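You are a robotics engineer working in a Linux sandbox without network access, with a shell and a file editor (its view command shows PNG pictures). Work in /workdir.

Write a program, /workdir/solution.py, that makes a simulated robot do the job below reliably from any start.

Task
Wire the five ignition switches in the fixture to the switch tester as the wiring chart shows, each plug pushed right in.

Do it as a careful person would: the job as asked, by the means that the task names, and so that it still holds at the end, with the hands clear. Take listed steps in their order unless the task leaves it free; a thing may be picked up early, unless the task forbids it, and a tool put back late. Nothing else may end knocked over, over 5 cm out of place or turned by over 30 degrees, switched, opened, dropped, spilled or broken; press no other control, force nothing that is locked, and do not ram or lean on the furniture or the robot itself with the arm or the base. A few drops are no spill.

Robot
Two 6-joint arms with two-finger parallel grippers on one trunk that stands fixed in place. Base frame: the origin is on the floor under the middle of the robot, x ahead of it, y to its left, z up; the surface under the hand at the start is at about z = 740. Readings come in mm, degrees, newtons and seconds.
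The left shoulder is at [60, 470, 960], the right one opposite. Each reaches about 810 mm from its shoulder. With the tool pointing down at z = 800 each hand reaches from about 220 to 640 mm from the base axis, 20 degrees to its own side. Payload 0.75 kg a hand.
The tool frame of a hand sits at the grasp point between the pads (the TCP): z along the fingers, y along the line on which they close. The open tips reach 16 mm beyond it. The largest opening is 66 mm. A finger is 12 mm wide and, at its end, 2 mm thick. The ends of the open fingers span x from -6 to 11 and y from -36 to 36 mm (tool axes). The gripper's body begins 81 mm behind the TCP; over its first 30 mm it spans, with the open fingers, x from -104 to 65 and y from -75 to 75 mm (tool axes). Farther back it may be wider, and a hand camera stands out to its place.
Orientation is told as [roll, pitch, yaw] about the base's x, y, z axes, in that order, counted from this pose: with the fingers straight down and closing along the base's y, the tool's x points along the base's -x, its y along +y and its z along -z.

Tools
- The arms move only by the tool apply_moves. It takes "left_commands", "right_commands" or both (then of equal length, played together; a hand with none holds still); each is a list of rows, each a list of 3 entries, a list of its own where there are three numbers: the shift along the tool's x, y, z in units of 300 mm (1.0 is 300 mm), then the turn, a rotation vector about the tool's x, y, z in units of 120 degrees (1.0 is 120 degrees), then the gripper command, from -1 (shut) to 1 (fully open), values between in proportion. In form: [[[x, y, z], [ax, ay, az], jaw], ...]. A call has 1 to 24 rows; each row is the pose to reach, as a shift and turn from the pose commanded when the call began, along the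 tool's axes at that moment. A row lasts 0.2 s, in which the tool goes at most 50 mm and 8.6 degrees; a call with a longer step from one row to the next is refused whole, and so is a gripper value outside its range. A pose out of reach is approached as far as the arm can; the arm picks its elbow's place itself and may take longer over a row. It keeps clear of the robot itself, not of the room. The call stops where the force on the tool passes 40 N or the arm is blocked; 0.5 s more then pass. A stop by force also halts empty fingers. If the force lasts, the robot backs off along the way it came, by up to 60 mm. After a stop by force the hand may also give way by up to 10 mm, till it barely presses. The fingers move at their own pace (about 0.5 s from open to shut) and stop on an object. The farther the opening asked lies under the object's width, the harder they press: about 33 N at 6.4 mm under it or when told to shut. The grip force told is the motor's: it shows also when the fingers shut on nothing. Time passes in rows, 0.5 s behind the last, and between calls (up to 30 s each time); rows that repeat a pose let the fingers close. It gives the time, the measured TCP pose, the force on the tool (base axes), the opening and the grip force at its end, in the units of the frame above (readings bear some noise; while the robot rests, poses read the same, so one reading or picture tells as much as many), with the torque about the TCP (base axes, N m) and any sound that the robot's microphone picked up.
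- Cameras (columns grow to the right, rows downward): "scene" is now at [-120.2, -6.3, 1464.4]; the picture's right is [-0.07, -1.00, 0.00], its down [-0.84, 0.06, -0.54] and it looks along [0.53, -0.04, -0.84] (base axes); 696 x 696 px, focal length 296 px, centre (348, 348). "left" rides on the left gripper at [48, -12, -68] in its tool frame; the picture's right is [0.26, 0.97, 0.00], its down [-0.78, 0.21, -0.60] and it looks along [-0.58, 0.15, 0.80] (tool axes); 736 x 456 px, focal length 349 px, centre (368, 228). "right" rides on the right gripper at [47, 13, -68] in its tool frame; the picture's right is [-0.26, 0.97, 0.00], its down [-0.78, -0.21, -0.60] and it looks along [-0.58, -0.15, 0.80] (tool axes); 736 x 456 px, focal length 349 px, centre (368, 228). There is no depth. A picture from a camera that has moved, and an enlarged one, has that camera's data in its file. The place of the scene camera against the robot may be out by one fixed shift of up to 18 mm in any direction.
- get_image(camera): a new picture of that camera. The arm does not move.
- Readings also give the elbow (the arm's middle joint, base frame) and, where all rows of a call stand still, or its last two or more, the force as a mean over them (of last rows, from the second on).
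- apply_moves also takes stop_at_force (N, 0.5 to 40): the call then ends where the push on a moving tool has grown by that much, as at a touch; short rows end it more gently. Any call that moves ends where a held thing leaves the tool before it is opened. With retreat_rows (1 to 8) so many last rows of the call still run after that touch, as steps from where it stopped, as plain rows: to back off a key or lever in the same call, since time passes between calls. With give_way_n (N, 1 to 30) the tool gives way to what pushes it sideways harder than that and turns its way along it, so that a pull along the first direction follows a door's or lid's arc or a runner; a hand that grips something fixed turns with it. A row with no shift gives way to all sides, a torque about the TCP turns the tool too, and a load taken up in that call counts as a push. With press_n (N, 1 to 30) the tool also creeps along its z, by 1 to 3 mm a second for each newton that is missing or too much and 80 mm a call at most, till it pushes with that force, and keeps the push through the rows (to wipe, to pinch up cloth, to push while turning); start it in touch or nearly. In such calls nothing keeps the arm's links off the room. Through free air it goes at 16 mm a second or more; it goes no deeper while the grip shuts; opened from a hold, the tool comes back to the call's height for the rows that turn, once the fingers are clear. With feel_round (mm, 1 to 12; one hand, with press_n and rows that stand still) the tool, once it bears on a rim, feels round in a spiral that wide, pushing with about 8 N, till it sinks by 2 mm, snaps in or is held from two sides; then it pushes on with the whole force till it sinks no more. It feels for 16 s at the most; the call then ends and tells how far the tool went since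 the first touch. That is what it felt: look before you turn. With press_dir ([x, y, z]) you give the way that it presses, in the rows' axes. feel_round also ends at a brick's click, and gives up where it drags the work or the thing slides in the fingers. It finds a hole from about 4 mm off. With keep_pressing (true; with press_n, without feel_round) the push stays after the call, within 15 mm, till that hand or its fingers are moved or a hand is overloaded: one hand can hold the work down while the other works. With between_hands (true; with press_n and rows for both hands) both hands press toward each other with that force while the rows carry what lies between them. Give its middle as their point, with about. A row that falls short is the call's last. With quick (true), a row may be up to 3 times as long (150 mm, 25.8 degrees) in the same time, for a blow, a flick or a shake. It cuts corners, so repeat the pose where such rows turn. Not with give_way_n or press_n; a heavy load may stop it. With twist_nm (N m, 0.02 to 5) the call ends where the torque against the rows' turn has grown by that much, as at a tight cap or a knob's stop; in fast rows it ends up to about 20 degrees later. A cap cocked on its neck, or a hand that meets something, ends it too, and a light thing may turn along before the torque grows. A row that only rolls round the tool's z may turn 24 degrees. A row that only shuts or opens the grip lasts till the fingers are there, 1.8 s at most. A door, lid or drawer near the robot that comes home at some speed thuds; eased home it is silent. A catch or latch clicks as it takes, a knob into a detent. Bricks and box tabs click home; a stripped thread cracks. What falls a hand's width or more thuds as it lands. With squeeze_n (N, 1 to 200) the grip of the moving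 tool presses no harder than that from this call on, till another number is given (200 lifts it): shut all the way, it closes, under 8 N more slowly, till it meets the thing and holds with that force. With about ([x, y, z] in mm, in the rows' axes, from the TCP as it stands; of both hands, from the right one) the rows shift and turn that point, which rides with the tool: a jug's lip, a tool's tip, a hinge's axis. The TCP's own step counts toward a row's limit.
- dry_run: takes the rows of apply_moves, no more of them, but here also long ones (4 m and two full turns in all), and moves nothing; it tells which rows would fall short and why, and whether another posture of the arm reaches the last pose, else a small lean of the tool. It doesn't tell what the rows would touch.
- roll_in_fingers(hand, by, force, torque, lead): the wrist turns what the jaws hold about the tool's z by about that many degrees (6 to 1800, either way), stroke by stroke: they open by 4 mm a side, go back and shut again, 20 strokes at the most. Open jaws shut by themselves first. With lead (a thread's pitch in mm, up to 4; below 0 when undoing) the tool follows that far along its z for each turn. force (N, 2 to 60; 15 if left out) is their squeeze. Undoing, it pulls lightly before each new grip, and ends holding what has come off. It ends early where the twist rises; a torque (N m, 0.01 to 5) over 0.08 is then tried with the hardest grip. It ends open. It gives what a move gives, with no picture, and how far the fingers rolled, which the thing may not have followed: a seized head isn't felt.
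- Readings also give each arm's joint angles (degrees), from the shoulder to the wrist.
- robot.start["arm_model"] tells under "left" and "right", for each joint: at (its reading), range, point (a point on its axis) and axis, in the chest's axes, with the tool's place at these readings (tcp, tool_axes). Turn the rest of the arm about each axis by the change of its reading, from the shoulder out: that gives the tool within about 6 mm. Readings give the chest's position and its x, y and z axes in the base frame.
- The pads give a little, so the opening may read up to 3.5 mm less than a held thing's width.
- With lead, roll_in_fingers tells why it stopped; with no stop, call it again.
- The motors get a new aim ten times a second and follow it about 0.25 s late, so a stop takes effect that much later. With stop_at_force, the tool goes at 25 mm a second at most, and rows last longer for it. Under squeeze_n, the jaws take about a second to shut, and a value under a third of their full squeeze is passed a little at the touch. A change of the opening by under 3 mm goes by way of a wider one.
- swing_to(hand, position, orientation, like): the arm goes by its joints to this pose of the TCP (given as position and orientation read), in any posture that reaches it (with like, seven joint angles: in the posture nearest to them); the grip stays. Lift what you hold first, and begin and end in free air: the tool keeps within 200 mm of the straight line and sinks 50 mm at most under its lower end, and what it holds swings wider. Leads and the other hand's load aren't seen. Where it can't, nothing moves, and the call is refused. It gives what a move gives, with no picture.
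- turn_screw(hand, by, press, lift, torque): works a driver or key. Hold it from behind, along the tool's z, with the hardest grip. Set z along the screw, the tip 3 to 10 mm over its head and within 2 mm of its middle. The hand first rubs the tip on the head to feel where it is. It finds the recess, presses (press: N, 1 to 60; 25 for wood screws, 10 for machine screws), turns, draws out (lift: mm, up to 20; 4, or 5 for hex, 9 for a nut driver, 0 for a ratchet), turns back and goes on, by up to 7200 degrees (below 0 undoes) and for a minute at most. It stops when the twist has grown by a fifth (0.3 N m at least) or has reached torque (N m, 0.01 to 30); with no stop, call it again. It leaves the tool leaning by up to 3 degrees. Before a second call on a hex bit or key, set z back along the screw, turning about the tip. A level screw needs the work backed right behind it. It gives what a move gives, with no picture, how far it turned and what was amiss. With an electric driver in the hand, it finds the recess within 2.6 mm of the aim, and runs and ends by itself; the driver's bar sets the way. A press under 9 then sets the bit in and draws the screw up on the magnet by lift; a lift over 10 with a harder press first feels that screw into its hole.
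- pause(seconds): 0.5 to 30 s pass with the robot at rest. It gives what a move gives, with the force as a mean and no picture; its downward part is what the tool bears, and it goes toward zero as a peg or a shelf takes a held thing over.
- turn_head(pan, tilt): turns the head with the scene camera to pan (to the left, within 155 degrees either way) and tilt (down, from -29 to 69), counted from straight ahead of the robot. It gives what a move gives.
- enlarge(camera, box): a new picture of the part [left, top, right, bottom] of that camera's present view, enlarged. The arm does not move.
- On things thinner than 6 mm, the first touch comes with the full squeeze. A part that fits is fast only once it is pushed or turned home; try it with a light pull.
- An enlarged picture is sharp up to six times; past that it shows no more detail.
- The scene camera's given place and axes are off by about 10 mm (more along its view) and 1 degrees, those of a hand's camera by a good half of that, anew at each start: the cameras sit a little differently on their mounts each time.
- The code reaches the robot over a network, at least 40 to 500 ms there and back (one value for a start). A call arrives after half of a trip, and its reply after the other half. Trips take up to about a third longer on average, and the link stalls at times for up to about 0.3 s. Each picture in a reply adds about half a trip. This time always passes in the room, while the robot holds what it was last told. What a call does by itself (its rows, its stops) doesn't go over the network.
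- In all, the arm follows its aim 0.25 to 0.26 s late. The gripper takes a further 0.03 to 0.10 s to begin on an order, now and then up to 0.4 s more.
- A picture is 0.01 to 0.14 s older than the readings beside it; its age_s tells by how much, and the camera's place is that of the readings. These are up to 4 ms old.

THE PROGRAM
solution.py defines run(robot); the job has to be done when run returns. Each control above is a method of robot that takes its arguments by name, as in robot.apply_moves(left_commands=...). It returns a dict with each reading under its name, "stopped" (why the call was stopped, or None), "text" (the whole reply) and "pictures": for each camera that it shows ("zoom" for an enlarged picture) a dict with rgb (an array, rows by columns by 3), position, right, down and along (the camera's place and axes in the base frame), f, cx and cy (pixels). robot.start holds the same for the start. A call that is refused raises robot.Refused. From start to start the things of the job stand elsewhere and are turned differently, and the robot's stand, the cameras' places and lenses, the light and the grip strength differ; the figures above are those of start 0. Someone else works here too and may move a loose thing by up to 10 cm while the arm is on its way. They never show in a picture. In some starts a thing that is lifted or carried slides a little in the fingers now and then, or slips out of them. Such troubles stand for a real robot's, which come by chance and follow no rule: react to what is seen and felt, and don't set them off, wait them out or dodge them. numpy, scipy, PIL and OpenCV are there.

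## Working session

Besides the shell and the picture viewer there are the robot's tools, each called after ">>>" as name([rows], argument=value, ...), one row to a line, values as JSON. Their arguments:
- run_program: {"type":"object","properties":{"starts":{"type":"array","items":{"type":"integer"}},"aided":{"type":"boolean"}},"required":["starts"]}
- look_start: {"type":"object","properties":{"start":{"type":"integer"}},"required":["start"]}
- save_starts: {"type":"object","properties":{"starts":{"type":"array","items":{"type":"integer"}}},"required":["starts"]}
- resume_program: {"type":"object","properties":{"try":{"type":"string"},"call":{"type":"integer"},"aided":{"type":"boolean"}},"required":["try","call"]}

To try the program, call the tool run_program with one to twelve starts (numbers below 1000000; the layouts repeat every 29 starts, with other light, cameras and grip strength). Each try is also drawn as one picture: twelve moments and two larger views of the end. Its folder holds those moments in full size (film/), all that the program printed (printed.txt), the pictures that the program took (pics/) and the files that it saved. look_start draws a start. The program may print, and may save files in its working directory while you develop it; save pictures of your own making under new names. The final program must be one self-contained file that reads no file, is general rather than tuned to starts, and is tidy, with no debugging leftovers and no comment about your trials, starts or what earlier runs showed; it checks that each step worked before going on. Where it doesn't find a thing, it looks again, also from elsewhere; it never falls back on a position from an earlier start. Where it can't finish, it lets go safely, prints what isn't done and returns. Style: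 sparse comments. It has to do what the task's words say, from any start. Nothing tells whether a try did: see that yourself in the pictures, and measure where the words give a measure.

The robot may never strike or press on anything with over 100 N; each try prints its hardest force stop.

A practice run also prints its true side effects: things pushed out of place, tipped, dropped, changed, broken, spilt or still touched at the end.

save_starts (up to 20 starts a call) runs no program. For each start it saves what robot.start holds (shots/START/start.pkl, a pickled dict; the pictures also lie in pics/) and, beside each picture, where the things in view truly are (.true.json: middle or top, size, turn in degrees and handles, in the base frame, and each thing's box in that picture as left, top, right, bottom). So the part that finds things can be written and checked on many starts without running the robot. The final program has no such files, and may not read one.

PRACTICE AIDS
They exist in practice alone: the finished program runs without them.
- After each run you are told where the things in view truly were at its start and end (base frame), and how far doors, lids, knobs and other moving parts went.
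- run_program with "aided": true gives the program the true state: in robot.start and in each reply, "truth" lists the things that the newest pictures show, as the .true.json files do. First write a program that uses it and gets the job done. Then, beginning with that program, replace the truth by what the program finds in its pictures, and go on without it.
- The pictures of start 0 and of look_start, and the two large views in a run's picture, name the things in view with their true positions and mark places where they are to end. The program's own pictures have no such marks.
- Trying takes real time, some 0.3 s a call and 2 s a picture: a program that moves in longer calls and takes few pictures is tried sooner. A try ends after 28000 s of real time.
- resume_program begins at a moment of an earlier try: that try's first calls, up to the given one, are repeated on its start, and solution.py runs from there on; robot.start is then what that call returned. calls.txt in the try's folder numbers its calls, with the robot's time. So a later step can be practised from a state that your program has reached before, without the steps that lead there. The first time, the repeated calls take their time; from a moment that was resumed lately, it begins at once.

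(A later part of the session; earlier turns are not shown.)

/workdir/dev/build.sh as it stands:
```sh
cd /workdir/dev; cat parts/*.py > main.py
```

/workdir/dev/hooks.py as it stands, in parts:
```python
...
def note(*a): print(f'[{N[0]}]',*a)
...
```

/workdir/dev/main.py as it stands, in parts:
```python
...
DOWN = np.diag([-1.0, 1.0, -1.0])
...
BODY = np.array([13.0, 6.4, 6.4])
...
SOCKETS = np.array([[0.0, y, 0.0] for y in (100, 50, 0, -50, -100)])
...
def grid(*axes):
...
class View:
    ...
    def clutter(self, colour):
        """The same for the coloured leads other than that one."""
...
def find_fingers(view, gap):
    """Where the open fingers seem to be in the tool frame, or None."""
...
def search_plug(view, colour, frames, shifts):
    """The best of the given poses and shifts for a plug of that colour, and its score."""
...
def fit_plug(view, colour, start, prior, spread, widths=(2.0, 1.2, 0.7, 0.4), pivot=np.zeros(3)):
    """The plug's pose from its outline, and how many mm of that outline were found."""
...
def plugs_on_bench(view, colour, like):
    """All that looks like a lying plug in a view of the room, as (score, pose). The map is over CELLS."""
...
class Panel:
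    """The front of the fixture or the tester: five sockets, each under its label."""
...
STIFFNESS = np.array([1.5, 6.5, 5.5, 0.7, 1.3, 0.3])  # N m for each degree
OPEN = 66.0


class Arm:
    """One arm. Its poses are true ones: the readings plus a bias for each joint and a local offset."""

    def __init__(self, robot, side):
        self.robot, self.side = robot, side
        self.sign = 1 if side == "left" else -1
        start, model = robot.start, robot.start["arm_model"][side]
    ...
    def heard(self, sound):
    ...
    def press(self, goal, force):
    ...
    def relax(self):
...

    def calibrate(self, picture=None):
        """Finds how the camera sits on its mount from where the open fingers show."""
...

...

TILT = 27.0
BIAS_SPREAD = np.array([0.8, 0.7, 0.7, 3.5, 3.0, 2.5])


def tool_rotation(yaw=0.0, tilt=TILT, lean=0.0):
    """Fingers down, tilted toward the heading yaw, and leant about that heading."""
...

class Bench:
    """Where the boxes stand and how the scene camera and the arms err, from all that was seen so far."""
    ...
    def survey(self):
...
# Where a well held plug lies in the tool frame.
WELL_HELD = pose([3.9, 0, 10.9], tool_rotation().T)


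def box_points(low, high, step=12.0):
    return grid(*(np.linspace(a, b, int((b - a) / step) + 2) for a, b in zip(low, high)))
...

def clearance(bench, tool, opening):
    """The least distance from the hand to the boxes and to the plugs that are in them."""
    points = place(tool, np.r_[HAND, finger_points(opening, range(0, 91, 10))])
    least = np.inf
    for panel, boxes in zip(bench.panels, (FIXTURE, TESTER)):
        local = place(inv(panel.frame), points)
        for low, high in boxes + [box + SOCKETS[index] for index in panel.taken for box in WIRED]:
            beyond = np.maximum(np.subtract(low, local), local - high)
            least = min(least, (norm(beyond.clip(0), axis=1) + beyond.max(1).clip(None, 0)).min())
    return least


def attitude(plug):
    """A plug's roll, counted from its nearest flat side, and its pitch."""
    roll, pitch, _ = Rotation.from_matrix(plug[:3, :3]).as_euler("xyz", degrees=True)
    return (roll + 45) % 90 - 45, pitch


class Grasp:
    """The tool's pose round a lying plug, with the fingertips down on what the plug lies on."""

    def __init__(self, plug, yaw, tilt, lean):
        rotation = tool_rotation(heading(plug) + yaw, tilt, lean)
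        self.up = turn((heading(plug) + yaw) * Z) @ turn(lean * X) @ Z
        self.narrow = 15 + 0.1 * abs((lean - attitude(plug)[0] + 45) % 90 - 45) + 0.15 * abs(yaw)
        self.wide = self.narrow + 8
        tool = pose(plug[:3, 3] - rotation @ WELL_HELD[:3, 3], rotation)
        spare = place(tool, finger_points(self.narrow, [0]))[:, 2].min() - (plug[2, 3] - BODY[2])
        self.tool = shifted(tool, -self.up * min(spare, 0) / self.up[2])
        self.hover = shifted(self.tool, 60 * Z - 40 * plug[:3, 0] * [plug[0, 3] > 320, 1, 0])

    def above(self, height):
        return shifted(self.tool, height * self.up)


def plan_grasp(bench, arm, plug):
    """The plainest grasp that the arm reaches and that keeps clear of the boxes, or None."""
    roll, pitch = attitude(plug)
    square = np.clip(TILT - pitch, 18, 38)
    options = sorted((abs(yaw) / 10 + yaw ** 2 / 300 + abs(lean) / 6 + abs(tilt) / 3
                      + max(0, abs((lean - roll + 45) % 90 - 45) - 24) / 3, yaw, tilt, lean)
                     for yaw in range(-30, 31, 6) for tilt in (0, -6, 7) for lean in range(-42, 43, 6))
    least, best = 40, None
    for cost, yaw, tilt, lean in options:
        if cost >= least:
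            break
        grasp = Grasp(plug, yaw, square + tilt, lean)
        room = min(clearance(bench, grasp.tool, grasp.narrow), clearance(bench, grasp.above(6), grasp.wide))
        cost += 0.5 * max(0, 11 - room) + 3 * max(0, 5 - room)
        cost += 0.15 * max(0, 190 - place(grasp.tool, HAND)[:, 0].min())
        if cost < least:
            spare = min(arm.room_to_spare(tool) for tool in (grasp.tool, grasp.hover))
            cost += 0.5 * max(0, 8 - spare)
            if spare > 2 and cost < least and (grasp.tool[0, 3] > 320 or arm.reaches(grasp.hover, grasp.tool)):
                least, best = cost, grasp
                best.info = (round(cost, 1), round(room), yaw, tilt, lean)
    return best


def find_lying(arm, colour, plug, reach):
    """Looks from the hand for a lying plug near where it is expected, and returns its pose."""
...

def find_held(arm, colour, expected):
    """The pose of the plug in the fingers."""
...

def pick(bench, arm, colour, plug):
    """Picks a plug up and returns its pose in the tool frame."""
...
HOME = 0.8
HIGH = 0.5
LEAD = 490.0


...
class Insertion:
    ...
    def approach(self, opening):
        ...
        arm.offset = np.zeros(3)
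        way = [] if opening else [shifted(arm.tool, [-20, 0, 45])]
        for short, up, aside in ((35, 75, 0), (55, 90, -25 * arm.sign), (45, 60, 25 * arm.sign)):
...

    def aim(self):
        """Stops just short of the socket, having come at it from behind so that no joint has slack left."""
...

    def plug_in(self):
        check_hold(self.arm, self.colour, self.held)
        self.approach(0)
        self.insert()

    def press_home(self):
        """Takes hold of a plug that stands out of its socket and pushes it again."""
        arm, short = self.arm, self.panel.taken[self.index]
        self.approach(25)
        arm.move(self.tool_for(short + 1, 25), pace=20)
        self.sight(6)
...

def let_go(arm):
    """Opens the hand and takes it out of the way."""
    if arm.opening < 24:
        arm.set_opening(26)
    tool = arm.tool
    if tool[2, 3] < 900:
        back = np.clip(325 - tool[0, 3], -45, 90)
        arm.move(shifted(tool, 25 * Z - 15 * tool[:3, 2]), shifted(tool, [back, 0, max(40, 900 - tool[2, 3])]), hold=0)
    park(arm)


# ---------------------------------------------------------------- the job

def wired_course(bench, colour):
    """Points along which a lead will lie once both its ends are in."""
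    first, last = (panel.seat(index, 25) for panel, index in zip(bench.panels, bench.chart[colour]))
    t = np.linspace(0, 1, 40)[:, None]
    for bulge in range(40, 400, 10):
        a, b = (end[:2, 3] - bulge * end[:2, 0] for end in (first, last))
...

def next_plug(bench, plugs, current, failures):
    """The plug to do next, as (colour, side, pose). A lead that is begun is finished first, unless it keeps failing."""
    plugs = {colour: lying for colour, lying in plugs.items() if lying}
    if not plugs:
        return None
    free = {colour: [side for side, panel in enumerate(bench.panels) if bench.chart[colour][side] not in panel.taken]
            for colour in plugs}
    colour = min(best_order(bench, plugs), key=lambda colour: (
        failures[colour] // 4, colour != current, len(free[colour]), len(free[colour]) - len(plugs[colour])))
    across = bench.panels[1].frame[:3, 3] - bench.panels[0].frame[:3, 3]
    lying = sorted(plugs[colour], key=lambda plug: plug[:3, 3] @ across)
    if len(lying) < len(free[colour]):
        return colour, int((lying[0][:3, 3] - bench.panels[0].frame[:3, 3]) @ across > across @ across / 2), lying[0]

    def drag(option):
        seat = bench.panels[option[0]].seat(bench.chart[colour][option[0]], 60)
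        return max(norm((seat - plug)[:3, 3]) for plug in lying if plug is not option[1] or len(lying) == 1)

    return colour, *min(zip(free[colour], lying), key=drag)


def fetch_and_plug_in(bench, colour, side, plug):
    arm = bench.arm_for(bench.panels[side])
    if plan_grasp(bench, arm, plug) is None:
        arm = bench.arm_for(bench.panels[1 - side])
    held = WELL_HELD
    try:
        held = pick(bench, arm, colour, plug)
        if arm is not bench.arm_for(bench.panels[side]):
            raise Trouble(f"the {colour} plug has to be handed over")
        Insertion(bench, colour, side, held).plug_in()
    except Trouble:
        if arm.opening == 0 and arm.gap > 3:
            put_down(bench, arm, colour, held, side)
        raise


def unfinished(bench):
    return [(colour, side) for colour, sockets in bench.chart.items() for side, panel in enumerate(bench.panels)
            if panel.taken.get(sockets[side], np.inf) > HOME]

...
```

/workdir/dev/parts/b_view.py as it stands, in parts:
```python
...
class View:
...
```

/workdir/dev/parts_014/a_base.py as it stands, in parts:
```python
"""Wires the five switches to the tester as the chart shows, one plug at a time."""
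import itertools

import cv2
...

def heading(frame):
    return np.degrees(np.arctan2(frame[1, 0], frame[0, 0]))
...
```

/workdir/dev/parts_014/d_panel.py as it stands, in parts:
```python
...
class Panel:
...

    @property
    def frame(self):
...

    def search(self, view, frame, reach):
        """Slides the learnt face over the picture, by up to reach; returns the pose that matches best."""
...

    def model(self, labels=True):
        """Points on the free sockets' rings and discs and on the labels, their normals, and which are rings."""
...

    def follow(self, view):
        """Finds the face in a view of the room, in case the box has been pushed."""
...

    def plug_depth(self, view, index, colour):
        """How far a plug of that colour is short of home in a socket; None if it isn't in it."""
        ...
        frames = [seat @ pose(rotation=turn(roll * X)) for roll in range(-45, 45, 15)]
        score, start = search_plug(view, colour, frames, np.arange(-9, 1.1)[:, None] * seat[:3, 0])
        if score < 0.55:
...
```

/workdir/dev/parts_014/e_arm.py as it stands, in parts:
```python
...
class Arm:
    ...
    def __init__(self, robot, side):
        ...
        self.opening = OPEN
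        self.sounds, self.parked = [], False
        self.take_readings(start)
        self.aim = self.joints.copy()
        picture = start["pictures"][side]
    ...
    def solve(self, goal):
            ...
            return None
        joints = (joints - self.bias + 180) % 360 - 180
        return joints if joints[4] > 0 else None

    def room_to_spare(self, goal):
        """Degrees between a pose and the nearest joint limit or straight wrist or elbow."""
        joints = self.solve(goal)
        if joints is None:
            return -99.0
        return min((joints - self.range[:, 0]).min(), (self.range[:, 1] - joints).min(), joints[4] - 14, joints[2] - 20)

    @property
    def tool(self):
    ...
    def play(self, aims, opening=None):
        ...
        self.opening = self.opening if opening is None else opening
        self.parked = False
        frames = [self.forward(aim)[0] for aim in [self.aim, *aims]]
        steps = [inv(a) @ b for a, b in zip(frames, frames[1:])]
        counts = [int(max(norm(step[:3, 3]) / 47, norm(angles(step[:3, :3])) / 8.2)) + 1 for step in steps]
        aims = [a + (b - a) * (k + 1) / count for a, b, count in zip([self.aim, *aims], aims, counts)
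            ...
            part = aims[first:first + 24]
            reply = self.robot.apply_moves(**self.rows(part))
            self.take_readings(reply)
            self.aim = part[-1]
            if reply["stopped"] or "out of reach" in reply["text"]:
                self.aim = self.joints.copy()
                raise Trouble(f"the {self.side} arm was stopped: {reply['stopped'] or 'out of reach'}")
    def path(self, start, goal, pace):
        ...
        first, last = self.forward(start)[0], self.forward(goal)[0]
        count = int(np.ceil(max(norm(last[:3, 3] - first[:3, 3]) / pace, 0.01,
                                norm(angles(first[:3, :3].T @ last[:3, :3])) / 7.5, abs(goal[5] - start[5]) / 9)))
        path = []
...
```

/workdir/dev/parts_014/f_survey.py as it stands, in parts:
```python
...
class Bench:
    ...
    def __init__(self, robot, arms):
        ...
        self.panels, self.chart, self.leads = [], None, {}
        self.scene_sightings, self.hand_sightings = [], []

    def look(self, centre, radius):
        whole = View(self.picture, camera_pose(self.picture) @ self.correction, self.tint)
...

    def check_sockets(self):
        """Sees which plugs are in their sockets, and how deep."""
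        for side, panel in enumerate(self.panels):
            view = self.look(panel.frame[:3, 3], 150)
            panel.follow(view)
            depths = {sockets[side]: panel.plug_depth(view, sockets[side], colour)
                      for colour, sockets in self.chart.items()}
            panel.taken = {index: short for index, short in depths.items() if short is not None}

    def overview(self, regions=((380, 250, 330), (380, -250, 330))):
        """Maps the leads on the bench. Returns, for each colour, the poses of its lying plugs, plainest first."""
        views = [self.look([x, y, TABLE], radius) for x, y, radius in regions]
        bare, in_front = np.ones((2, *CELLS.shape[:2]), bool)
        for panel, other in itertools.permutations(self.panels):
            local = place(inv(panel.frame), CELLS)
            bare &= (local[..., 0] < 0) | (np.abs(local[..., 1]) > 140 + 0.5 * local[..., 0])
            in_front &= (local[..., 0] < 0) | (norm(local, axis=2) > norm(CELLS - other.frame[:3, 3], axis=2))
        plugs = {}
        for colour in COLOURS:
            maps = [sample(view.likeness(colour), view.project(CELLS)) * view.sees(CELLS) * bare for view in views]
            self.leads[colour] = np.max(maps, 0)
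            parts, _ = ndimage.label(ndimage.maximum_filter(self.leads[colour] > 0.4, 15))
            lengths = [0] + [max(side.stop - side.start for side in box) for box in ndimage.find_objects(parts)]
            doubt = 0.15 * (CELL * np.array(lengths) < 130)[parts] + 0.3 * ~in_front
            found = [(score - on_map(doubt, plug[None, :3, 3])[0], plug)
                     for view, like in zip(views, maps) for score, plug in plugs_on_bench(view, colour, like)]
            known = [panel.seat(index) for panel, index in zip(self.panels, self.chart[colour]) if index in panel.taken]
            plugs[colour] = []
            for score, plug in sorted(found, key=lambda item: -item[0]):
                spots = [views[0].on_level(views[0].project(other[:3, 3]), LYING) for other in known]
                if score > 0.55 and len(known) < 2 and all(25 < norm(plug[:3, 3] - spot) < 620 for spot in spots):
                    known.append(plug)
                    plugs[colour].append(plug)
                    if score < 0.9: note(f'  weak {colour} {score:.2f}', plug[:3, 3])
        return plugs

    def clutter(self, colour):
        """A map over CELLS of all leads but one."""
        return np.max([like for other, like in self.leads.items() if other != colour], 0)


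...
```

```bash
cd /workdir/dev && python3 - <<'EOF'
def sub(p, old, new, count=1):
    s=open(p).read(); assert s.count(old)>=1, (p, old); open(p,'w').write(s.replace(old,new,count))
def between(p, a, b, new):
    s=open(p).read(); i=s.index(a); j=s.index(b,i) if b else len(s); open(p,'w').write(s[:i]+new+s[j:])

sub('parts/a_base.py','import itertools\n','import heapq\nimport itertools\n')
sub('parts/a_base.py','''def heading(frame):''','''def angle_between(first, second):
    return norm(angles(first[:3, :3].T @ second[:3, :3]))


def heading(frame):''')

# ---- arm
p='parts/e_arm.py'
sub(p,'''        joints = (joints - self.bias + 180) % 360 - 180
''','''        joints = (joints - self.bias + 140) % 360 - 140
''')
between(p,'    def room_to_spare','    @property','''    def room_to_spare(self, goal):
        """Degrees between a pose and a joint limit, a straight wrist or elbow, or a roll that would wind up a lead."""
        joints = self.solve(goal)
        if joints is None:
            return -99.0
        return min(*(joints - self.range[:, 0]), *(self.range[:, 1] - joints), joints[2] - 20, joints[4] - 14, joints[5] + 100)

''')
sub(p,'''        self.parked = False
        frames =''','''        self.parked = False
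        aims = np.clip(aims, self.range[:, 0] + 1, self.range[:, 1] - 1)
        frames =''')
sub(p,'''        counts = [int(max(norm(step[:3, 3]) / 47, norm(angles(step[:3, :3])) / 8.2)) + 1 for step in steps]''',
'''        counts = [int(max(norm(step[:3, 3]) / 47, norm(angles(step[:3, :3])) / 8.2)) + 1 for step in steps]''')
sub(p,'''            reply = self.robot.apply_moves(**self.rows(part))
''','''            try:
                reply = self.robot.apply_moves(**self.rows(part))
            except self.robot.Refused as refusal:
                raise Trouble(f"a move of the {self.side} arm was refused: {refusal}")
''')
sub(p,'''        count = int(np.ceil(max(norm(last[:3, 3] - first[:3, 3]) / pace, 0.01,
                                norm(angles(first[:3, :3].T @ last[:3, :3])) / 7.5, abs(goal[5] - start[5]) / 9)))''',
'''        count = int(np.ceil(max(norm(last[:3, 3] - first[:3, 3]) / pace, 0.01,
                                angle_between(first, last) / 7.5, abs(goal[5] - start[5]) / 9)))''')
sub(p,'''        self.sounds, self.parked = [], False
''','''        self.sounds, self.parked = [], False
        self.best_aim = np.array([0.0, 0.5])  # aside and up from where a socket is seen
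''')

# ---- panel: wide re-find
p='parts/d_panel.py'
between(p,'    def search(self','    def model(self','''    def match(self, view, frames, wide, high, clear=None):
        """Slides the learnt face over the picture in each of these poses; returns the pose that matches best."""
        points = face_points(125 + wide, 32 + high, 250 + 2 * wide, 44 + 2 * high, 1)
        template = self.template.copy()
        for index in self.taken:
            template[20:, 12 + 50 * index:38 + 50 * index] = 0
        grey = cv2.GaussianBlur(view.grey, (0, 0), 0.3 * view.scale(frames[0][:3, 3]).clip(1, 4) + 0.15)
        best = (-np.inf, None)
        for frame in frames:
            pixels = (view.project(place(frame, points)) - 0.5).astype(np.float32)
            face = detail(cv2.remap(grey, pixels, None, cv2.INTER_LINEAR, borderMode=cv2.BORDER_REPLICATE))
            if clear is not None:
                face *= cv2.remap(clear, pixels, None, 0)
            _, score, _, (column, row) = cv2.minMaxLoc(cv2.matchTemplate(face, template, cv2.TM_CCORR))
            if score > best[0]:
                best = (score, frame @ pose([0, wide - column, high - row]))
        return best[1]

    def search(self, view, frame, reach):
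        """Looks for the face in a hand's view, up to reach from where it is expected."""
        points = place(frame, face_points(125 + reach, 32 + reach, 250 + 2 * reach, 44 + 2 * reach, 0.5))
        points = points[view.sees(points, 2.0)]
        if not len(points):
            return frame
        clear = np.zeros(view.grey.shape, np.float32)
        columns, rows = view.project(points).astype(int).T
        clear[rows, columns] = 1
        size = int(3 * view.scale(points.mean(0))) + 2
        clear = cv2.erode(cv2.dilate(clear, np.ones((size, size))), np.ones((2 * size, 2 * size)))
        centre = np.average(place(inv(frame), points), 0, norm(points - view.eye, axis=1) ** -2) * Y
        away = place(frame, centre) - view.eye
        depths, rolls, yaws = (np.arange(-count, count + 1) * step for count, step in (
            (int(min(reach / norm(away), 0.3) / 0.03), 0.03), (reach // 18, 2.5), (reach // 40, 6)))
        frames = [shifted(frame, away * depth) @ pose(centre, turn([roll, 0, yaw])) @ pose(-centre)
                  for depth, roll, yaw in itertools.product(depths, rolls, yaws)]
        return self.match(view, frames, reach, reach, 0.1 * size, clear)

''')
sub(p,'def match(self, view, frames, wide, high, clear=None):','def match(self, view, frames, wide, high, blur, clear=None):')
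sub(p,"cv2.GaussianBlur(view.grey, (0, 0), 0.3 * view.scale(frames[0][:3, 3]).clip(1, 4) + 0.15)","cv2.GaussianBlur(view.grey, (0, 0), blur)")
between(p,'    def follow(self','    def plug_depth','''    def follow(self, view, reach):
        """Finds the face in a view of the room, in case the box has been pushed. Tells whether it was found."""
        start = self.frame
        if reach:
            frames = [self.frame @ pose(ahead * X, turn(yaw * Z))
                      for ahead in range(-reach, reach + 1, 20) for yaw in np.arange(-32, 32.1, 2)]
            start = self.match(view, frames, reach, 16, 0.5)
            start[:3, 3] = view.on_level(view.project(start[:3, 3]), SOCKET_Z)
        frame, agree = self.fit(view, start, start, [10, 10, 0.01, 0.01, 0.01, 2])
        note('  face', len(agree), len(self.label_edges[0]), (inv(self.origin) @ frame)[:3, 3], round(heading(inv(self.origin) @ frame), 1))
        if len(agree) < 0.7 * len(self.label_edges[0]):
            return False
        self.moved = inv(self.origin) @ frame
        return True

''')
sub(p,'np.arange(-9, 1.1)[:, None]','np.arange(-10, 1.1)[:, None]')

# ---- survey
p='parts/f_survey.py'
sub(p,'''        self.scene_sightings, self.hand_sightings = [], []
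''','''        self.scene_sightings, self.hand_sightings = [], []
        self.false_plugs, self.failed_grasps = [], []
''')
between(p,'    def check_sockets','    def clutter','''    def check_sockets(self):
        """Sees which plugs are in their sockets, and how deep. Tells whether both boxes were found."""
        for side, panel in enumerate(self.panels):
            view = self.look(panel.frame[:3, 3], 150)
            if not panel.follow(view, 0):
                panel.follow(self.look(panel.frame[:3, 3], 260), 120)
                view = self.look(panel.frame[:3, 3], 150)
                if not panel.follow(view, 0):
                    return False
            depths = {sockets[side]: panel.plug_depth(view, sockets[side], colour)
                      for colour, sockets in self.chart.items()}
            panel.taken = {index: short for index, short in depths.items() if short is not None}
        return True

    def open_ends(self, colour):
        """The sides on which a lead is not plugged in yet."""
        return [side for side, panel in enumerate(self.panels) if self.chart[colour][side] not in panel.taken]

    def in_the_open(self, tool, up):
        """A pose above the given one, over the free strip between the robot and the boxes."""
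        nearest = min(self.panels, key=lambda panel: norm((panel.frame - tool)[:3, 3]))
        return shifted(tool, [np.clip(tool[0, 3], 300, nearest.frame[0, 3] - 60) - tool[0, 3], 0, up])

    def views_of_bench(self):
        """Yields sets of views of the bench: first from the head, then closer, then from the hands."""
        yield [self.look([380, y, TABLE], 330) for y in (250, -250)]
        yield [self.look([380, y, TABLE], 220) for y in (380, 0, -380)]
        views = []
        for arm in self.arms:
            arm.offset = np.zeros(3)
            for y in (340, 130):
                arm.move(pose([310, y * arm.sign, 950], tool_rotation(0, -22)), opening=OPEN)
                views.append(arm.look())
                views[-1].camera, views[-1].gap = arm.tool @ arm.mount, None
            park(arm)
        yield views

    def candidates(self, views):
        """Maps the leads on the bench. Returns what looks like a lying plug, as (score, colour, pose)."""
        bare, behind = np.ones(CELLS.shape[:2], bool), np.zeros(CELLS.shape[:2])
        for panel, other in itertools.permutations(self.panels):
            local = place(inv(panel.frame), CELLS)
            bare &= (local[..., 0] < 0) | (np.abs(local[..., 1]) > 140 + 0.5 * local[..., 0])
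            behind += ramp(local[..., 0], 25, 70) * (norm(local, axis=2) < norm(CELLS - other.frame[:3, 3], axis=2))
        found = []
        for colour in COLOURS:
            maps = [sample(view.likeness(colour), view.project(CELLS)) * view.sees(CELLS) * bare for view in views]
            self.leads[colour] = np.max(maps, 0)
            if not self.open_ends(colour):
                continue
            parts, _ = ndimage.label(ndimage.maximum_filter(self.leads[colour] > 0.4, 15))
            lengths = [0] + [max(side.stop - side.start for side in box) for box in ndimage.find_objects(parts)]
            doubt = 0.15 * (CELL * np.array(lengths) < 130)[parts] + 0.35 * behind
            for view, like in zip(views, maps):
                for score, plug in plugs_on_bench(view, colour, like):
                    misled = sum(name == colour and norm((plug - other)[:3, 3]) < 20 for name, other in self.false_plugs)
                    found.append((score - on_map(doubt, plug[None, :3, 3])[0] - 0.12 * misled, colour, plug))
        return found

    def likeliest(self, candidates, colour, least):
        """The poses of a lead's lying plugs, as far as they score high enough."""
        scene = View(self.picture, camera_pose(self.picture) @ self.correction, self.tint)
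        seats = [(name, scene.on_level(scene.project(panel.seat(index)[:3, 3]), LYING))
                 for name, sockets in self.chart.items() for panel, index in zip(self.panels, sockets)
                 if index in panel.taken]
        ends, plugs = [spot for name, spot in seats if name == colour], []
        for score, name, plug in sorted(candidates, key=lambda candidate: -candidate[0]):
            if name == colour and score > least and len(ends) < 2 and all(25 < norm(plug[:3, 3] - end) < 620 for end in ends):
                ends.append(plug[:3, 3])
                plugs.append(plug)
                if score < 0.85: note(f'  weak {colour} {score:.2f}', plug[:3, 3])
        return plugs

    def find_plugs(self):
        """For each colour, the poses of its lying plugs. Looks again, and from elsewhere, while any is missing."""
        candidates = []
        for views in self.views_of_bench():
            candidates += self.candidates(views)
            plugs = {colour: self.likeliest(candidates, colour, 0.7) for colour in COLOURS}
            if all(len(plugs[colour]) == len(self.open_ends(colour)) for colour in COLOURS):
                return plugs
            note('  missing', {colour: len(self.open_ends(colour)) - len(plugs[colour]) for colour in COLOURS})
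        return {colour: self.likeliest(candidates, colour, 0.5) for colour in COLOURS}

''')
sub(p,'''        scene = View(self.picture, camera_pose(self.picture) @ self.correction, self.tint)
        seats = [(name, scene.on_level(scene.project(panel.seat(index)[:3, 3]), LYING))
                 for name, sockets in self.chart.items() for panel, index in zip(self.panels, sockets)
                 if index in panel.taken]
        ends, plugs = [spot for name, spot in seats if name == colour], []
''','''        ends = [panel.seat(index, -35)[:3, 3] * [1, 1, 0] + LYING * Z
                for panel, index in zip(self.panels, self.chart[colour]) if index in panel.taken]
        plugs = []
''')
EOF
python3 -c "
import pickle,numpy as np
st=pickle.load(open('/workdir/shots/0/start.pkl','rb')); print(st['arm_model']['left']['range'],st['arm_model']['right']['range'])"
```

```text
[[-175.0, 175.0], [-104.0, 70.0], [0.0, 0.0], [2.0, 178.0], [-175.0, 175.0], [-105.0, 126.0], [-175.0, 175.0]] [[-175.0, 175.0], [-104.0, 70.0], [0.0, 0.0], [2.0, 178.0], [-175.0, 175.0], [-105.0, 126.0], [-175.0, 175.0]]
```

```bash
cd /workdir/dev && cat > ed.py <<'EOF'
def sub(p, old, new, count=1):
    p='/workdir/dev/parts/'+p; s=open(p).read(); assert s.count(old)>=1, (p, old); open(p,'w').write(s.replace(old,new,count))
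def between(p, a, b, new):
    p='/workdir/dev/parts/'+p; s=open(p).read(); i=s.index(a); j=s.index(b,i) if b else len(s); open(p,'w').write(s[:i]+new+s[j:])
EOF
python3 - <<'EOF'
from ed import *
sub('f_survey.py','''        ends = [panel.seat(index, -35)[:3, 3] * [1, 1, 0] + LYING * Z
                for panel, index in zip(self.panels, self.chart[colour]) if index in panel.taken]
        plugs = []
''','''        ends, plugs = self.wired_ends(colour), []
''')
sub('f_survey.py','''    def in_the_open''','''    def wired_ends(self, colour):
        return [panel.seat(index)[:3, 3] for panel, index in zip(self.panels, self.chart[colour]) if index in panel.taken]

    def in_the_open''')
p='g_grasp.py'
between(p,'def clearance','def attitude','''def clearance(bench, tool, opening):
    """The least distance from the hand to the boxes and the plugs in them, and from its body to the bench."""
    points = place(tool, np.r_[HAND, finger_points(opening, range(0, 91, 10))])
    least = points[:len(HAND), 2].min() - TABLE - 6
    for panel, boxes in zip(bench.panels, (FIXTURE, TESTER)):
        local = place(inv(panel.frame), points)
        for low, high in boxes + [box + SOCKETS[index] for index in panel.taken for box in WIRED]:
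            beyond = np.maximum(np.subtract(low, local), local - high)
            least = min(least, (norm(beyond.clip(0), axis=1) + beyond.max(1).clip(None, 0)).min())
    return least


''')
between(p,'class Grasp','def find_lying','''class Grasp:
    """The tool's pose round a lying plug, with the fingertips down on what the plug lies on.

    A backward grasp, or a much skewed one, only serves to move the plug to a better place.
    """

    def __init__(self, plug, backward, yaw, tilt, lean, slanting):
        self.backward, self.skewed, self.leaning = backward, abs(yaw) > 30, abs(lean) > 10
        plug = plug @ ABOUT_TURN if backward else plug
        roll, pitch = attitude(plug)
        facing = turn((heading(plug) + yaw) * Z)
        rotation = tool_rotation(heading(plug) + yaw, np.clip(TILT - pitch + tilt, 15, 39), lean)
        self.up, self.back = facing @ turn(lean * X) @ Z, -0.8 * slanting * facing @ X
        self.narrow = 15 + 0.1 * abs(off_square(lean - roll)) + 0.25 * abs(yaw)
        self.wide = self.narrow + 8
        tool = pose(plug[:3, 3] - rotation @ WELL_HELD[:3, 3], rotation)
        spare = place(tool, finger_points(self.narrow, [0]))[:, 2].min() - (plug[2, 3] - BODY[2])
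        self.tool = shifted(tool, -self.up * min(spare, 0) / self.up[2])
        self.hover = self.above(60 if slanting else 42)

    def above(self, height):
        return shifted(self.tool, height * self.up + max(0, height - 14) * self.back)

    def hindrance(self, bench, arm):
        """A cost for coming near the boxes, the robot itself, the bench's ends or the arm's limits."""
        room = min(clearance(bench, self.tool, self.narrow), clearance(bench, self.hover, self.wide) - 6,
                   *(clearance(bench, self.above(height), self.wide) for height in (6, 18, 30)))
        self.room = room
        if room < -2:
            return np.inf
        spare = min(arm.room_to_spare(self.tool), arm.room_to_spare(self.hover))
        if spare < 2:
            return np.inf
        x, y, _ = np.r_[place(self.tool, HAND), place(self.hover, HAND)].T
        return (0.5 * max(0, 11 - room) + 3 * max(0, 5 - room) + 0.5 * max(0, 8 - spare)
                + 0.15 * max(0, 190 - x.min()) + 0.05 * max(0, np.abs(y).max() - 480))


def plan_grasp(bench, arm, plug, earlier=None):
    """The plainest grasp that the arm reaches, near an earlier plan and unlike those that failed; or None."""
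    roll = attitude(plug)[0]
    queue = []
    for option in itertools.product((0, 1), range(-42, 43, 6), (0, -6, 6, 12), range(-36, 37, 6), (1, 0)):
        backward, yaw, tilt, lean, slanting = option
        cost = (7 * backward + abs(yaw) / 15 + yaw ** 2 / 400 + abs(tilt) / 5 + abs(lean) / 20 + lean ** 2 / 80
                + max(0, abs(off_square(lean - (-roll if backward else roll))) - 24) / 3 + 1.5 * (1 - slanting))
        queue.append((cost, False, option))
    heapq.heapify(queue)
    failed = [tool for tool in bench.failed_grasps if norm((tool - plug)[:3, 3]) < 40]
    while queue[0][0] < 40:
        cost, weighed, option = heapq.heappop(queue)
        grasp = Grasp(plug, *option)
        if not weighed:
            cost += sum(4 * np.exp(-(angle_between(tool, grasp.tool) / 15) ** 2) for tool in failed)
            cost += max(0, angle_between(earlier.tool, grasp.tool) - 8) / 4 if earlier else 0
            heapq.heappush(queue, (cost + grasp.hindrance(bench, arm) if cost < 40 else np.inf, True, option))
        elif grasp.tool[0, 3] > 340 or arm.reaches(grasp.hover, grasp.tool):
            grasp.info = (round(cost, 1), round(grasp.room), *option)
            return grasp
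    return None


''')
sub(p,'''def attitude(plug):
    """A plug's roll, counted from its nearest flat side, and its pitch."""
    roll, pitch, _ = Rotation.from_matrix(plug[:3, :3]).as_euler("xyz", degrees=True)
    return (roll + 45) % 90 - 45, pitch
''','''def off_square(roll):
    return (roll + 45) % 90 - 45


def attitude(plug):
    """A plug's roll, counted from its nearest flat side, and its pitch."""
    roll, pitch, _ = Rotation.from_matrix(plug[:3, :3]).as_euler("xyz", degrees=True)
    return off_square(roll), pitch
''')
sub(p,'''tool_rotation().T)
''','''tool_rotation().T)
ABOUT_TURN = pose(rotation=turn(180 * Z))
LEAD = 490.0
''')
between(p,'def find_lying','def find_held','''def find_lying(bench, arm, colour, plug, reach):
    """Looks from the hand for a lying plug near where it is expected, and returns its pose."""
    view, tool = arm.look(), arm.tool
    steps = np.arange(-1, 1.01, 1 / 14) * reach
    frames = [inv(tool) @ shifted(plug, up * Z) @ pose(rotation=turn(yaw * Z))
              for yaw in (-24, -12, 0, 12, 24) for up in (-8, 0, 8, 18)]
    score, frame = search_plug(view, colour, frames, grid(steps, steps, [0]) @ tool[:3, :3])
    ray = frame[:3, 3] - view.eye
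    level = pose(view.eye + ray * (plug[2, 3] - place(tool, view.eye)[2]) / (tool[2, :3] @ ray), frame[:3, :3])
    fits = [fit_plug(view, colour, start @ pose(rotation=turn(roll * X)), level, [8, 8, 3, 15, 4, 10])
            for start in (level, frame) for roll in (0, -30, 30)]
    frame, found = max(fits, key=lambda fit: fit[1])
    note(f'  lying {score:.2f} {found:.0f}', place(tool, frame[:3, 3]) - plug[:3, 3], angles(plug[:3, :3].T @ (tool @ frame)[:3, :3]))
    if score < 0.5 or found < 28:
        bench.false_plugs.append((colour, plug))
        raise Trouble(f"the {colour} plug is not where it was")
    return tool @ frame


''')
between(p,'def pick(',None,'''def pick(bench, arm, colour, plug, grasp):
    """Picks a plug up. Returns its pose in the tool frame, as far as the grasp tells it."""
    def replan(earlier):
        grasp = plan_grasp(bench, arm, plug, earlier)
        if grasp is None:
            bench.failed_grasps.append(earlier.tool)
            raise Trouble(f"the {arm.side} hand can't get at the {colour} plug")
        if angle_between(grasp.tool, earlier.tool) > 25:
            arm.move(earlier.hover, shifted(earlier.hover, 50 * Z), shifted(grasp.hover, 50 * Z), grasp.hover)
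        return grasp

    arm.move(shifted(grasp.hover, 80 * Z + max(0, 290 - plug[0, 3]) * X), grasp.hover, opening=grasp.wide, pace=45)
    seen = find_lying(bench, arm, colour, plug, 35)
    arm.offset = (plug - seen)[:3, 3].clip(-6, 6)
    plug = shifted(seen, arm.offset)
    grasp = replan(grasp)
    arm.move(grasp.above(40), grasp.above(26), opening=grasp.wide, pace=15)
    plug = find_lying(bench, arm, colour, plug, 12)
    grasp = replan(grasp)
    bench.failed_grasps.append(grasp.tool)

    # The fingers narrow above any cable that lies beside the plug, and only then go right down.
    arm.move(grasp.above(18), grasp.above(12), grasp.above(5), opening=grasp.wide, pace=7)
    note('  grasp', *grasp.info, 'err', (arm.tool - grasp.above(5))[:3, 3] @ plug[:3, :3], arm.force)
    arm.set_opening(grasp.narrow)
    arm.move(grasp.above(-3.5 if grasp.leaning else -1.5), pace=4, free=False)
    note('  down', arm.gap, 'err', (arm.tool - grasp.tool)[:3, 3] @ plug[:3, :3], arm.force)
    arm.set_opening(0)
    if arm.gap < 8:
        raise Trouble(f"the fingers missed the {colour} plug")
    held = pose(place(inv(arm.tool), plug[:3, 3]) * [1, 0, 1], WELL_HELD[:3, :3])
    away = np.clip(300 - plug[0, 3], -max(0, 30 - clearance(bench, grasp.tool, grasp.wide)), 30)
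    arm.move(shifted(grasp.tool, 45 * Z + away * X), pace=20)
    return held @ ABOUT_TURN if grasp.backward else held


def put_down(bench, arm, colour, held, side):
    """Lays the held plug on a bare patch in front of a box, pointing outward."""
    panel, sign = bench.panels[side], bench.arm_for(bench.panels[side]).sign
    here = arm.tool @ held
    busy = ndimage.gaussian_filter(bench.clutter(colour), 16)
    spots = grid(np.arange(310, panel.frame[0, 3] - 100, 10), sign * np.arange(40, 400, 10), [LYING + 1.5])
    outward = sign * (spots[:, 1] - here[1, 3])
    costs = 2500 * on_map(busy, spots) + norm(spots - here[:3, 3], axis=1) + 1.5 * outward.clip(0)
    for end in bench.wired_ends(colour):
        costs += 10 * (norm(spots - end, axis=1) - 0.9 * LEAD).clip(0)
    backward = held[:3, 0] @ WELL_HELD[:3, 0] < 0
    for spot, yaw in itertools.product(spots[np.argsort(costs)][:200], (70, 90, 45)):
        tool = pose(rotation=tool_rotation(yaw * sign + 180 * backward))
        tool = shifted(tool, spot - place(tool, held[:3, 3]))
        tool = shifted(tool, Z * max(0, TABLE + 1 - place(tool, finger_points(13, [0]))[:, 2].min()))
        if min(arm.room_to_spare(shifted(tool, up * Z)) for up in (0, 60)) > 5 and clearance(bench, tool, 30) > 15:
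            note('  put down', spot, yaw)
            arm.move(bench.in_the_open(arm.tool, 10), shifted(tool, 50 * Z), shifted(tool, 15 * Z), pace=30)
            arm.move(tool, pace=6, free=False)
            return
''')
sub(p,"self.backward, self.skewed, self.leaning = backward, abs(yaw) > 30, abs(lean) > 10","self.backward, self.leaning = backward, abs(lean) > 10")
sub(p,"A backward grasp, or a much skewed one, only serves","A backward grasp only serves")

p='h_job.py'
sub(p,'''HIGH = 0.5
LEAD = 490.0
''','''TRIES = ((0, 0), (0, 0.8), (0, 0), (0, -1), (1.2, 0.4), (-1.2, 0.4), (0, 1.8))
''')
sub(p,"way = [] if opening else [shifted(arm.tool, [-20, 0, 45])]","way = [] if opening else [self.bench.in_the_open(arm.tool, 40)]")
between(p,'    def aim(self)','    def plug_in','''    def aim(self, aside, up):
        """Enters the socket's mouth, having come at it from behind so that no joint has slack left."""
        arm = self.arm
        arm.move(self.tool_for(PIN + 22), self.tool_for(PIN + 10), pace=15)
        self.held = find_held(arm, self.colour, self.held)
        check_hold(arm, self.colour, self.held)
        self.sight(6)
        for short in (6.0, 4.0, 2.5, 1.5):
            arm.move(self.tool_for(PIN + short, up, aside), pace=4)
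            note('  aim', self.miss(), aside, up)
            if norm(self.miss()[1:] - [aside, up]) < 0.9:
                break
        if norm(self.miss()[1:] - [aside, up]) > 1.8:
            return False
        arm.move(self.tool_for(PIN - 4, up, aside), pace=3, free=False)
        note('  enter', self.miss(), arm.force)
        return True

    def push(self):
        """Pushes harder step by step till the plug snaps in; gives up if it is blocked or slides off."""
        arm = self.arm
        arm.sounds = []
        try:
            for force, least in ((5, -13), (9, -10), (13, -8), (17, -6), (20, -4.5), (23, -3)):
                snapped = arm.heard("snap") or self.miss()[0] > -0.5 and force > 17
                arm.press(self.tool_for(-self.miss()[0] - 1), force * self.panel.frame[:3, 0])
                note('  more' if snapped else '  push', force, self.miss(), arm.force, arm.sounds)
                if snapped or not arm.heard("snap") and (self.miss()[0] < least or norm(self.miss()[1:]) > 5):
                    break
            arm.relax()
        except Trouble:
            pass
        return arm.heard("snap") and not arm.heard("pop")

''')
between(p,'    def plug_in','    def press_home','''    def plug_in(self):
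        arm = self.arm
        self.approach(0)
        for dither in TRIES:
            if self.aim(*arm.best_aim + dither) and self.push():
                arm.best_aim += 0.35 * (self.miss()[1:].clip(-1.5, 2) - arm.best_aim)
                return
        raise Trouble(f"the {self.colour} plug did not go in")

''')
between(p,'def let_go','# ---------------------------------------------------------------- the job','''def let_go(arm):
    """Opens the hand and takes it out of the way."""
    for attempt in range(3):
        try:
            if arm.opening < 24 or arm.opening < arm.gap + 5:
                arm.set_opening(min(max(26, arm.gap + 10), OPEN))
            tool = arm.tool
            if tool[2, 3] < 900:
                back = np.clip(325 - tool[0, 3], -45 * (attempt == 0), 90)
                arm.move(shifted(tool, 25 * Z - 15 * tool[:3, 2] * (attempt == 0)),
                         shifted(tool, [back, 0, max(40, 900 - tool[2, 3])]), hold=0)
            return park(arm)
        except Trouble as trouble:
            note('TROUBLE in let_go', trouble)
            continue


''')
between(p,'def next_plug',None,'''def next_plug(bench, plugs, current, failures):
    """The plug to do next, as (colour, side, pose). A lead that is begun is finished first, unless it keeps failing."""
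    colour = min(best_order(bench, plugs), key=lambda colour: (
        failures[colour] // 4, colour != current, len(bench.open_ends(colour)), len(bench.open_ends(colour)) - len(plugs[colour])))
    sides = bench.open_ends(colour)
    across = bench.panels[1].frame[:3, 3] - bench.panels[0].frame[:3, 3]
    lying = sorted(plugs[colour], key=lambda plug: plug[:3, 3] @ across)
    if len(lying) < len(sides):
        return colour, int((lying[0][:3, 3] - bench.panels[0].frame[:3, 3]) @ across > across @ across / 2), lying[0]

    def drag(option):
        seat = bench.panels[option[0]].seat(bench.chart[colour][option[0]], 60)
        return max(norm((seat - plug)[:3, 3]) for plug in lying if plug is not option[1] or len(lying) == 1)

    return colour, *min(zip(sides, lying), key=drag)


def fetch_and_plug_in(bench, colour, side, plug):
    """Where a plug can't go in as it was picked up, it is laid down in a better place."""
    own = bench.arm_for(bench.panels[side])
    for arm in sorted(bench.arms, key=lambda arm: arm is not own):
        arm.offset = np.zeros(3)
        grasp = plan_grasp(bench, arm, plug)
        if grasp:
            break
    else:
        raise Trouble(f"neither hand can get at the {colour} plug")
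    held = WELL_HELD
    try:
        held = pick(bench, arm, colour, plug, grasp)
        if arm is not own or held[:3, 0] @ WELL_HELD[:3, 0] < 0 or arm.gap > 14:
            raise Trouble(f"the {colour} plug has to be picked up anew")
        held = find_held(arm, colour, held)
        check_hold(arm, colour, held)
        bench.failed_grasps.pop()
        Insertion(bench, colour, side, held).plug_in()
    except Trouble as trouble:
        note('  because', trouble)
        if arm.opening == 0 and arm.gap >= 8:
            put_down(bench, arm, colour, held, side)
        raise


def unfinished(bench):
    return [(colour, side) for colour, sockets in bench.chart.items() for side, panel in enumerate(bench.panels)
            if panel.taken.get(sockets[side], np.inf) > HOME]


def wire(bench):
    """Plugs in one end after the other, each time checking all that is in so far."""
    failures, current, pressed, idle = dict.fromkeys(COLOURS, 0), None, [], 0
    for _ in range(32):
        try:
            if not bench.check_sockets():
                raise Trouble("a box is not to be seen")
            standing = [(colour, side) for colour, side in unfinished(bench)
                        if side not in bench.open_ends(colour) and pressed.count((colour, side)) < 2]
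            if standing:
                note('PRESS', standing)
                pressed.append(standing[0])
                Insertion(bench, *standing[0], WELL_HELD).press_home()
                continue
            if idle == 2 or not any(map(bench.open_ends, COLOURS)):
                return
            plugs = {colour: lying for colour, lying in bench.find_plugs().items() if lying}
            if not plugs:
                note('NOTHING')
                idle += 1
                continue
            current, side, plug = next_plug(bench, plugs, current, failures)
            note(current, side, plug[:3, 3], round(heading(plug)))
            failures[current] += 1
            fetch_and_plug_in(bench, current, side, plug)
            failures[current] -= 1
        except Trouble as trouble:
            note('TROUBLE', trouble)
            print(f"Trying again: {trouble}.")
        finally:
            for arm in bench.arms:
                if not arm.parked:
                    let_go(arm)
    bench.check_sockets()


def run(robot):
    arms = [Arm(robot, side) for side in ("left", "right")]
    bench = Bench(robot, arms)
    try:
        for arm in arms:
            arm.calibrate()
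        bench.survey()
    except Trouble as trouble:
        for arm in arms:
            let_go(arm)
        print(f"No lead is wired: {trouble}.")
        return
    wire(bench)
    note('END', unfinished(bench))
    for colour, side in unfinished(bench):
        print(f"Not done: the {colour} plug is not right in at the {('fixture', 'tester')[side]}.")
    if not unfinished(bench):
        print("All five switches are wired as the chart shows.")
''')
sub(p,'''            print(f"Trying again: {trouble}.")
''','')
between('e_arm.py','    def calibrate',None,'''    def calibrate(self):
        """Finds how the camera sits on its mount from where the open fingers show, and parks the arm."""
        fingers = find_fingers(View(self.robot.start["pictures"][self.side], self.mount, self.tint), OPEN)
        for x, y in ((300, 150), (300, 300), (360, 220)):
            if fingers is None:
                self.move(pose([x, y * self.sign, 900], tool_rotation(0, -10)), opening=OPEN)
                fingers = find_fingers(self.look(), OPEN)
        if fingers is None:
            raise Trouble(f"the {self.side} camera does not show the fingers")
        self.mount = inv(fingers) @ self.mount
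        self.park()

    def park(self):
        self.move(pose([325, 430 * self.sign, 1000], tool_rotation(0, 10)), pace=45, hold=0)
        self.parked = True


''')
between('f_survey.py','TILT = 27.0','class Bench','''BIAS_SPREAD = np.array([0.8, 0.7, 0.7, 3.5, 3.0, 2.5])


''')
sub('f_survey.py','park(arm)','arm.park()',9)
sub('h_job.py','park(arm)','arm.park()',9)
sub('e_arm.py','''OPEN = 66.0

''','''OPEN = 66.0
TILT = 27.0


def tool_rotation(yaw=0.0, tilt=TILT, lean=0.0):
    """Fingers down, tilted toward the heading yaw, and leant about that heading."""
    return turn(yaw * Z) @ turn(lean * X) @ turn(-tilt * Y) @ DOWN

''')
EOF
sh build.sh; python3 -m pyflakes main.py 2>&1 | grep -v "'note'" | head
cat > g1.py <<'EOF'
# offline grasp planning on true layouts
from show import *
import time,json
M.note=lambda *a:None
np.set_printoptions(precision=0,suppress=True,linewidth=200)
class R:
    def __init__(s,st): s.start=st
def reaches(self,*goals):
    for g in goals:
        if place(g,HAND)[:,0].min()<178: return False
    return True
Arm.reaches=reaches
for s in range(29):
    st=pickle.load(open(f'/workdir/shots/{s}/start.pkl','rb')); r=R(st); arms=[Arm(r,x) for x in ('left','right')]; b=Bench(r,arms)
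    T=json.load(open(f'/workdir/shots/{s}/pics/000_scene.true.json'))['things']
    t=truth(s); out=[]
    P=pickle.load(open('panels.pkl','rb'))[s]
    b.panels=[Panel(f) for f in P]
    for c in COLOURS:
        lead=[x for x in T if x['name']==c+' lead'][0]; ends=np.array(lead['corners'])
        for p in t['plugs'][c]:
            e=ends[np.argmin(norm(ends-p,axis=1))]; d=p-e; plug=pose([*p[:2],LYING],turn(np.degrees(np.arctan2(d[1],d[0]))*Z))
            arm=arms[int(p[1]<np.mean([q[1] for q in t['plugs'][c]]))]; t0=time.time(); g=plan_grasp(b,arm,plug); dt=time.time()-t0
            if g is None or g.info[0]>3: out.append(f'{c[0]}({p[0]:.0f},{p[1]:.0f},h{heading(plug):.0f}) {g and tuple(map(float,g.info[:1]))+g.info[1:]} {dt:.0f}s')
    print(s,'; '.join(out))
EOF
cat > g0.py <<'EOF'
from show import *
out={}
for s in range(29):
    st=pickle.load(open(f'/workdir/shots/{s}/start.pkl','rb'))
    t=truth(s); print(s,[k for k in t if k!='plugs'],[(t[k][:2,3].round(),round(heading(t[k]))) for k in t if k!='plugs'])
EOF
python3 g0.py
```

```text
python3.13: No module named pyflakes
0 ['tester'] [(array([ 543., -130.]), 0)]
1 ['fixture'] [(array([527., 143.]), 3)]
2 ['fixture'] [(array([493., 140.]), 0)]
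3 ['fixture'] [(array([481., 146.]), -1)]
4 ['tester'] [(array([ 543., -130.]), 0)]
5 ['tester'] [(array([ 543., -130.]), 0)]
6 ['fixture'] [(array([525., 221.]), 4)]
7 ['tester'] [(array([543., -80.]), 0)]
8 ['fixture'] [(array([453., 122.]), -2)]
9 ['tester'] [(array([ 543., -130.]), 0)]
10 ['tester'] [(array([543., -80.]), 0)]
11 ['tester'] [(array([ 493., -180.]), 0)]
12 ['fixture'] [(array([460., 139.]), 5)]
13 ['fixture'] [(array([482., 120.]), -5)]
14 ['fixture'] [(array([482., 148.]), 0)]
15 ['tester'] [(array([ 543., -180.]), 0)]
16 ['fixture'] [(array([526., 163.]), 5)]
17 ['tester'] [(array([ 493., -180.]), 0)]
18 ['tester'] [(array([543., -80.]), 0)]
19 ['tester'] [(array([543., -80.]), 0)]
20 ['tester'] [(array([ 543., -130.]), 0)]
21 ['fixture'] [(array([469., 120.]), 2)]
22 ['fixture'] [(array([531., 184.]), 5)]
23 ['fixture'] [(array([467., 129.]), -2)]
24 ['fixture'] [(array([473., 120.]), -1)]
25 ['fixture'] [(array([516.,  63.]), 1)]
26 ['tester'] [(array([543., -80.]), 0)]
27 ['fixture'] [(array([520., 179.]), -3)]
28 ['fixture'] [(array([482., 128.]), 4)]
```

```bash
cd /workdir/dev && cat > g0.py <<'EOF'
from show import *
out={}
for s in range(29):
    t=truth(s)
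    if 'tester' in t: out[s]=[pose(t['tester'][:3,3]+[-20,295,0]),t['tester']]
    else:
        f=t['fixture']; y=min((-80,-130,-180),key=lambda y:abs(y-(f[1,3]-290))); out[s]=[f,pose([543 if f[0,3]>505 else 493,y,780])]
pickle.dump(out,open('panels.pkl','wb'))
EOF
python3 g0.py; time python3 g1.py
```

```text
Traceback (most recent call last):
  File "/workdir/dev/g1.py", line 23, in <module>
    arm=arms[int(p[1]<np.mean([q[1] for q in t['plugs'][c]]))]; t0=time.time(); g=plan_grasp(b,arm,plug); dt=time.time()-t0
                                                                                  ~~~~~~~~~~^^^^^^^^^^^^
  File "/workdir/dev/main.py", line 1155, in plan_grasp
    grasp.info = (round(cost, 1), round(grasp.room), *option)
                                        ^^^^^^^^^^
AttributeError: 'Grasp' object has no attribute 'room'

real	0m1.089s
user	0m1.140s
sys	0m0.156s
```

```bash
cd /workdir/dev && python3 - <<'EOF'
from ed import *
sub('g_grasp.py',"            grasp.info = (round(cost, 1), round(grasp.room), *option)","            grasp.hindrance(bench, arm); grasp.info = (round(cost, 1), round(grasp.room), *option)")
EOF
sh build.sh; time python3 g1.py
```

```text
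0 y(493,190,h85) (5.4, 14, 0, -6, 0, -18, 1) 1s
1 
2 b(464,320,h87) (4.4, 13, 0, -18, 0, -12, 1) 1s
3 y(443,162,h93) (4.4, 11, 0, -18, 0, -12, 1) 1s; b(440,-194,h-71) (3.3, 10, 0, 18, 0, 6, 1) 1s
4 
5 y(498,-212,h-87) (7.0, 12, 0, 18, 0, 18, 1) 2s
6 y(493,233,h85) (4.8, 11, 0, -12, 6, -12, 1) 1s
7 y(505,-175,h-85) (8.2, 11, 0, 24, 0, 18, 1) 3s; b(505,308,h93) (12.5, 5, 0, -12, 0, -24, 1) 6s
8 w(226,190,h90) (6.1, 34, 0, 18, 0, 12, 1) 4s; w(221,-354,h-90) (7.2, 32, 0, -12, 0, -18, 1) 6s
9 
10 b(521,446,h93) (4.2, 11, 0, -24, 0, 0, 1) 1s
11 y(437,165,h93) (5.2, 9, 0, -18, 0, -12, 1) 1s; y(457,-378,h-87) (6.4, 6, 0, -6, -6, 12, 1) 2s; b(434,294,h93) (3.6, 12, 0, -12, 0, -12, 1) 1s; b(468,-248,h-84) (11.7, 11, 0, 24, 0, 24, 1) 5s
12 r(438,139,h76) (6.9, 7, 0, 0, 0, -18, 1) 2s; y(415,228,h93) (4.0, 10, 0, -12, 0, -12, 1) 1s; y(448,-314,h-87) (6.4, 10, 0, 12, 0, 18, 1) 1s
13 r(457,-257,h-77) (7.4, 11, 0, 30, 12, 6, 1) 2s; w(226,273,h96) (5.3, 34, 0, 12, 0, 12, 1) 3s
14 g(230,99,h95) (4.5, 34, 0, 6, 0, 12, 1) 2s
15 b(499,301,h93) (4.7, 10, 0, -6, -6, -12, 1) 1s; b(505,-242,h-87) (8.7, 10, 0, 24, 0, 18, 1) 3s
16 b(507,355,h79) (5.4, 11, 0, -24, 0, -12, 1) 1s
17 y(443,-321,h-90) (6.1, 12, 0, 12, 0, 18, 1) 1s; g(227,162,h98) (4.9, 34, 0, 12, 0, 12, 1) 2s
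18 b(510,-137,h-79) (8.7, 10, 0, 24, 0, 18, 1) 3s
19 
20 
21 r(507,-408,h-84) (6.0, 11, 0, 18, -6, 12, 1) 1s; b(443,312,h90) (4.1, 12, 0, -6, -6, -12, 1) 1s; b(448,-229,h-82) (6.1, 12, 0, 12, 0, 18, 1) 1s
22 b(483,-258,h-101) (5.8, 10, 0, 24, 0, 12, 1) 1s
23 r(455,-228,h-90) (9.2, 11, 0, 30, 0, 18, 1) 2s; y(429,158,h90) (4.1, 10, 0, -12, 0, -12, 1) 1s
24 g(230,171,h101) (4.0, 34, 0, 0, 0, 12, 1) 1s
25 
26 b(494,-242,h-90) (6.1, 11, 0, 12, 0, 18, 1) 1s
27 y(517,-238,h-84) (11.3, 9, 0, 18, 0, 24, 1) 5s
28 y(439,250,h87) (4.2, 10, 0, -12, 0, -12, 1) 1s; w(223,176,h93) (6.5, 32, 0, 6, 0, 18, 1) 5s
real	1m38.030s
user	1m37.251s
sys	0m0.895s
```

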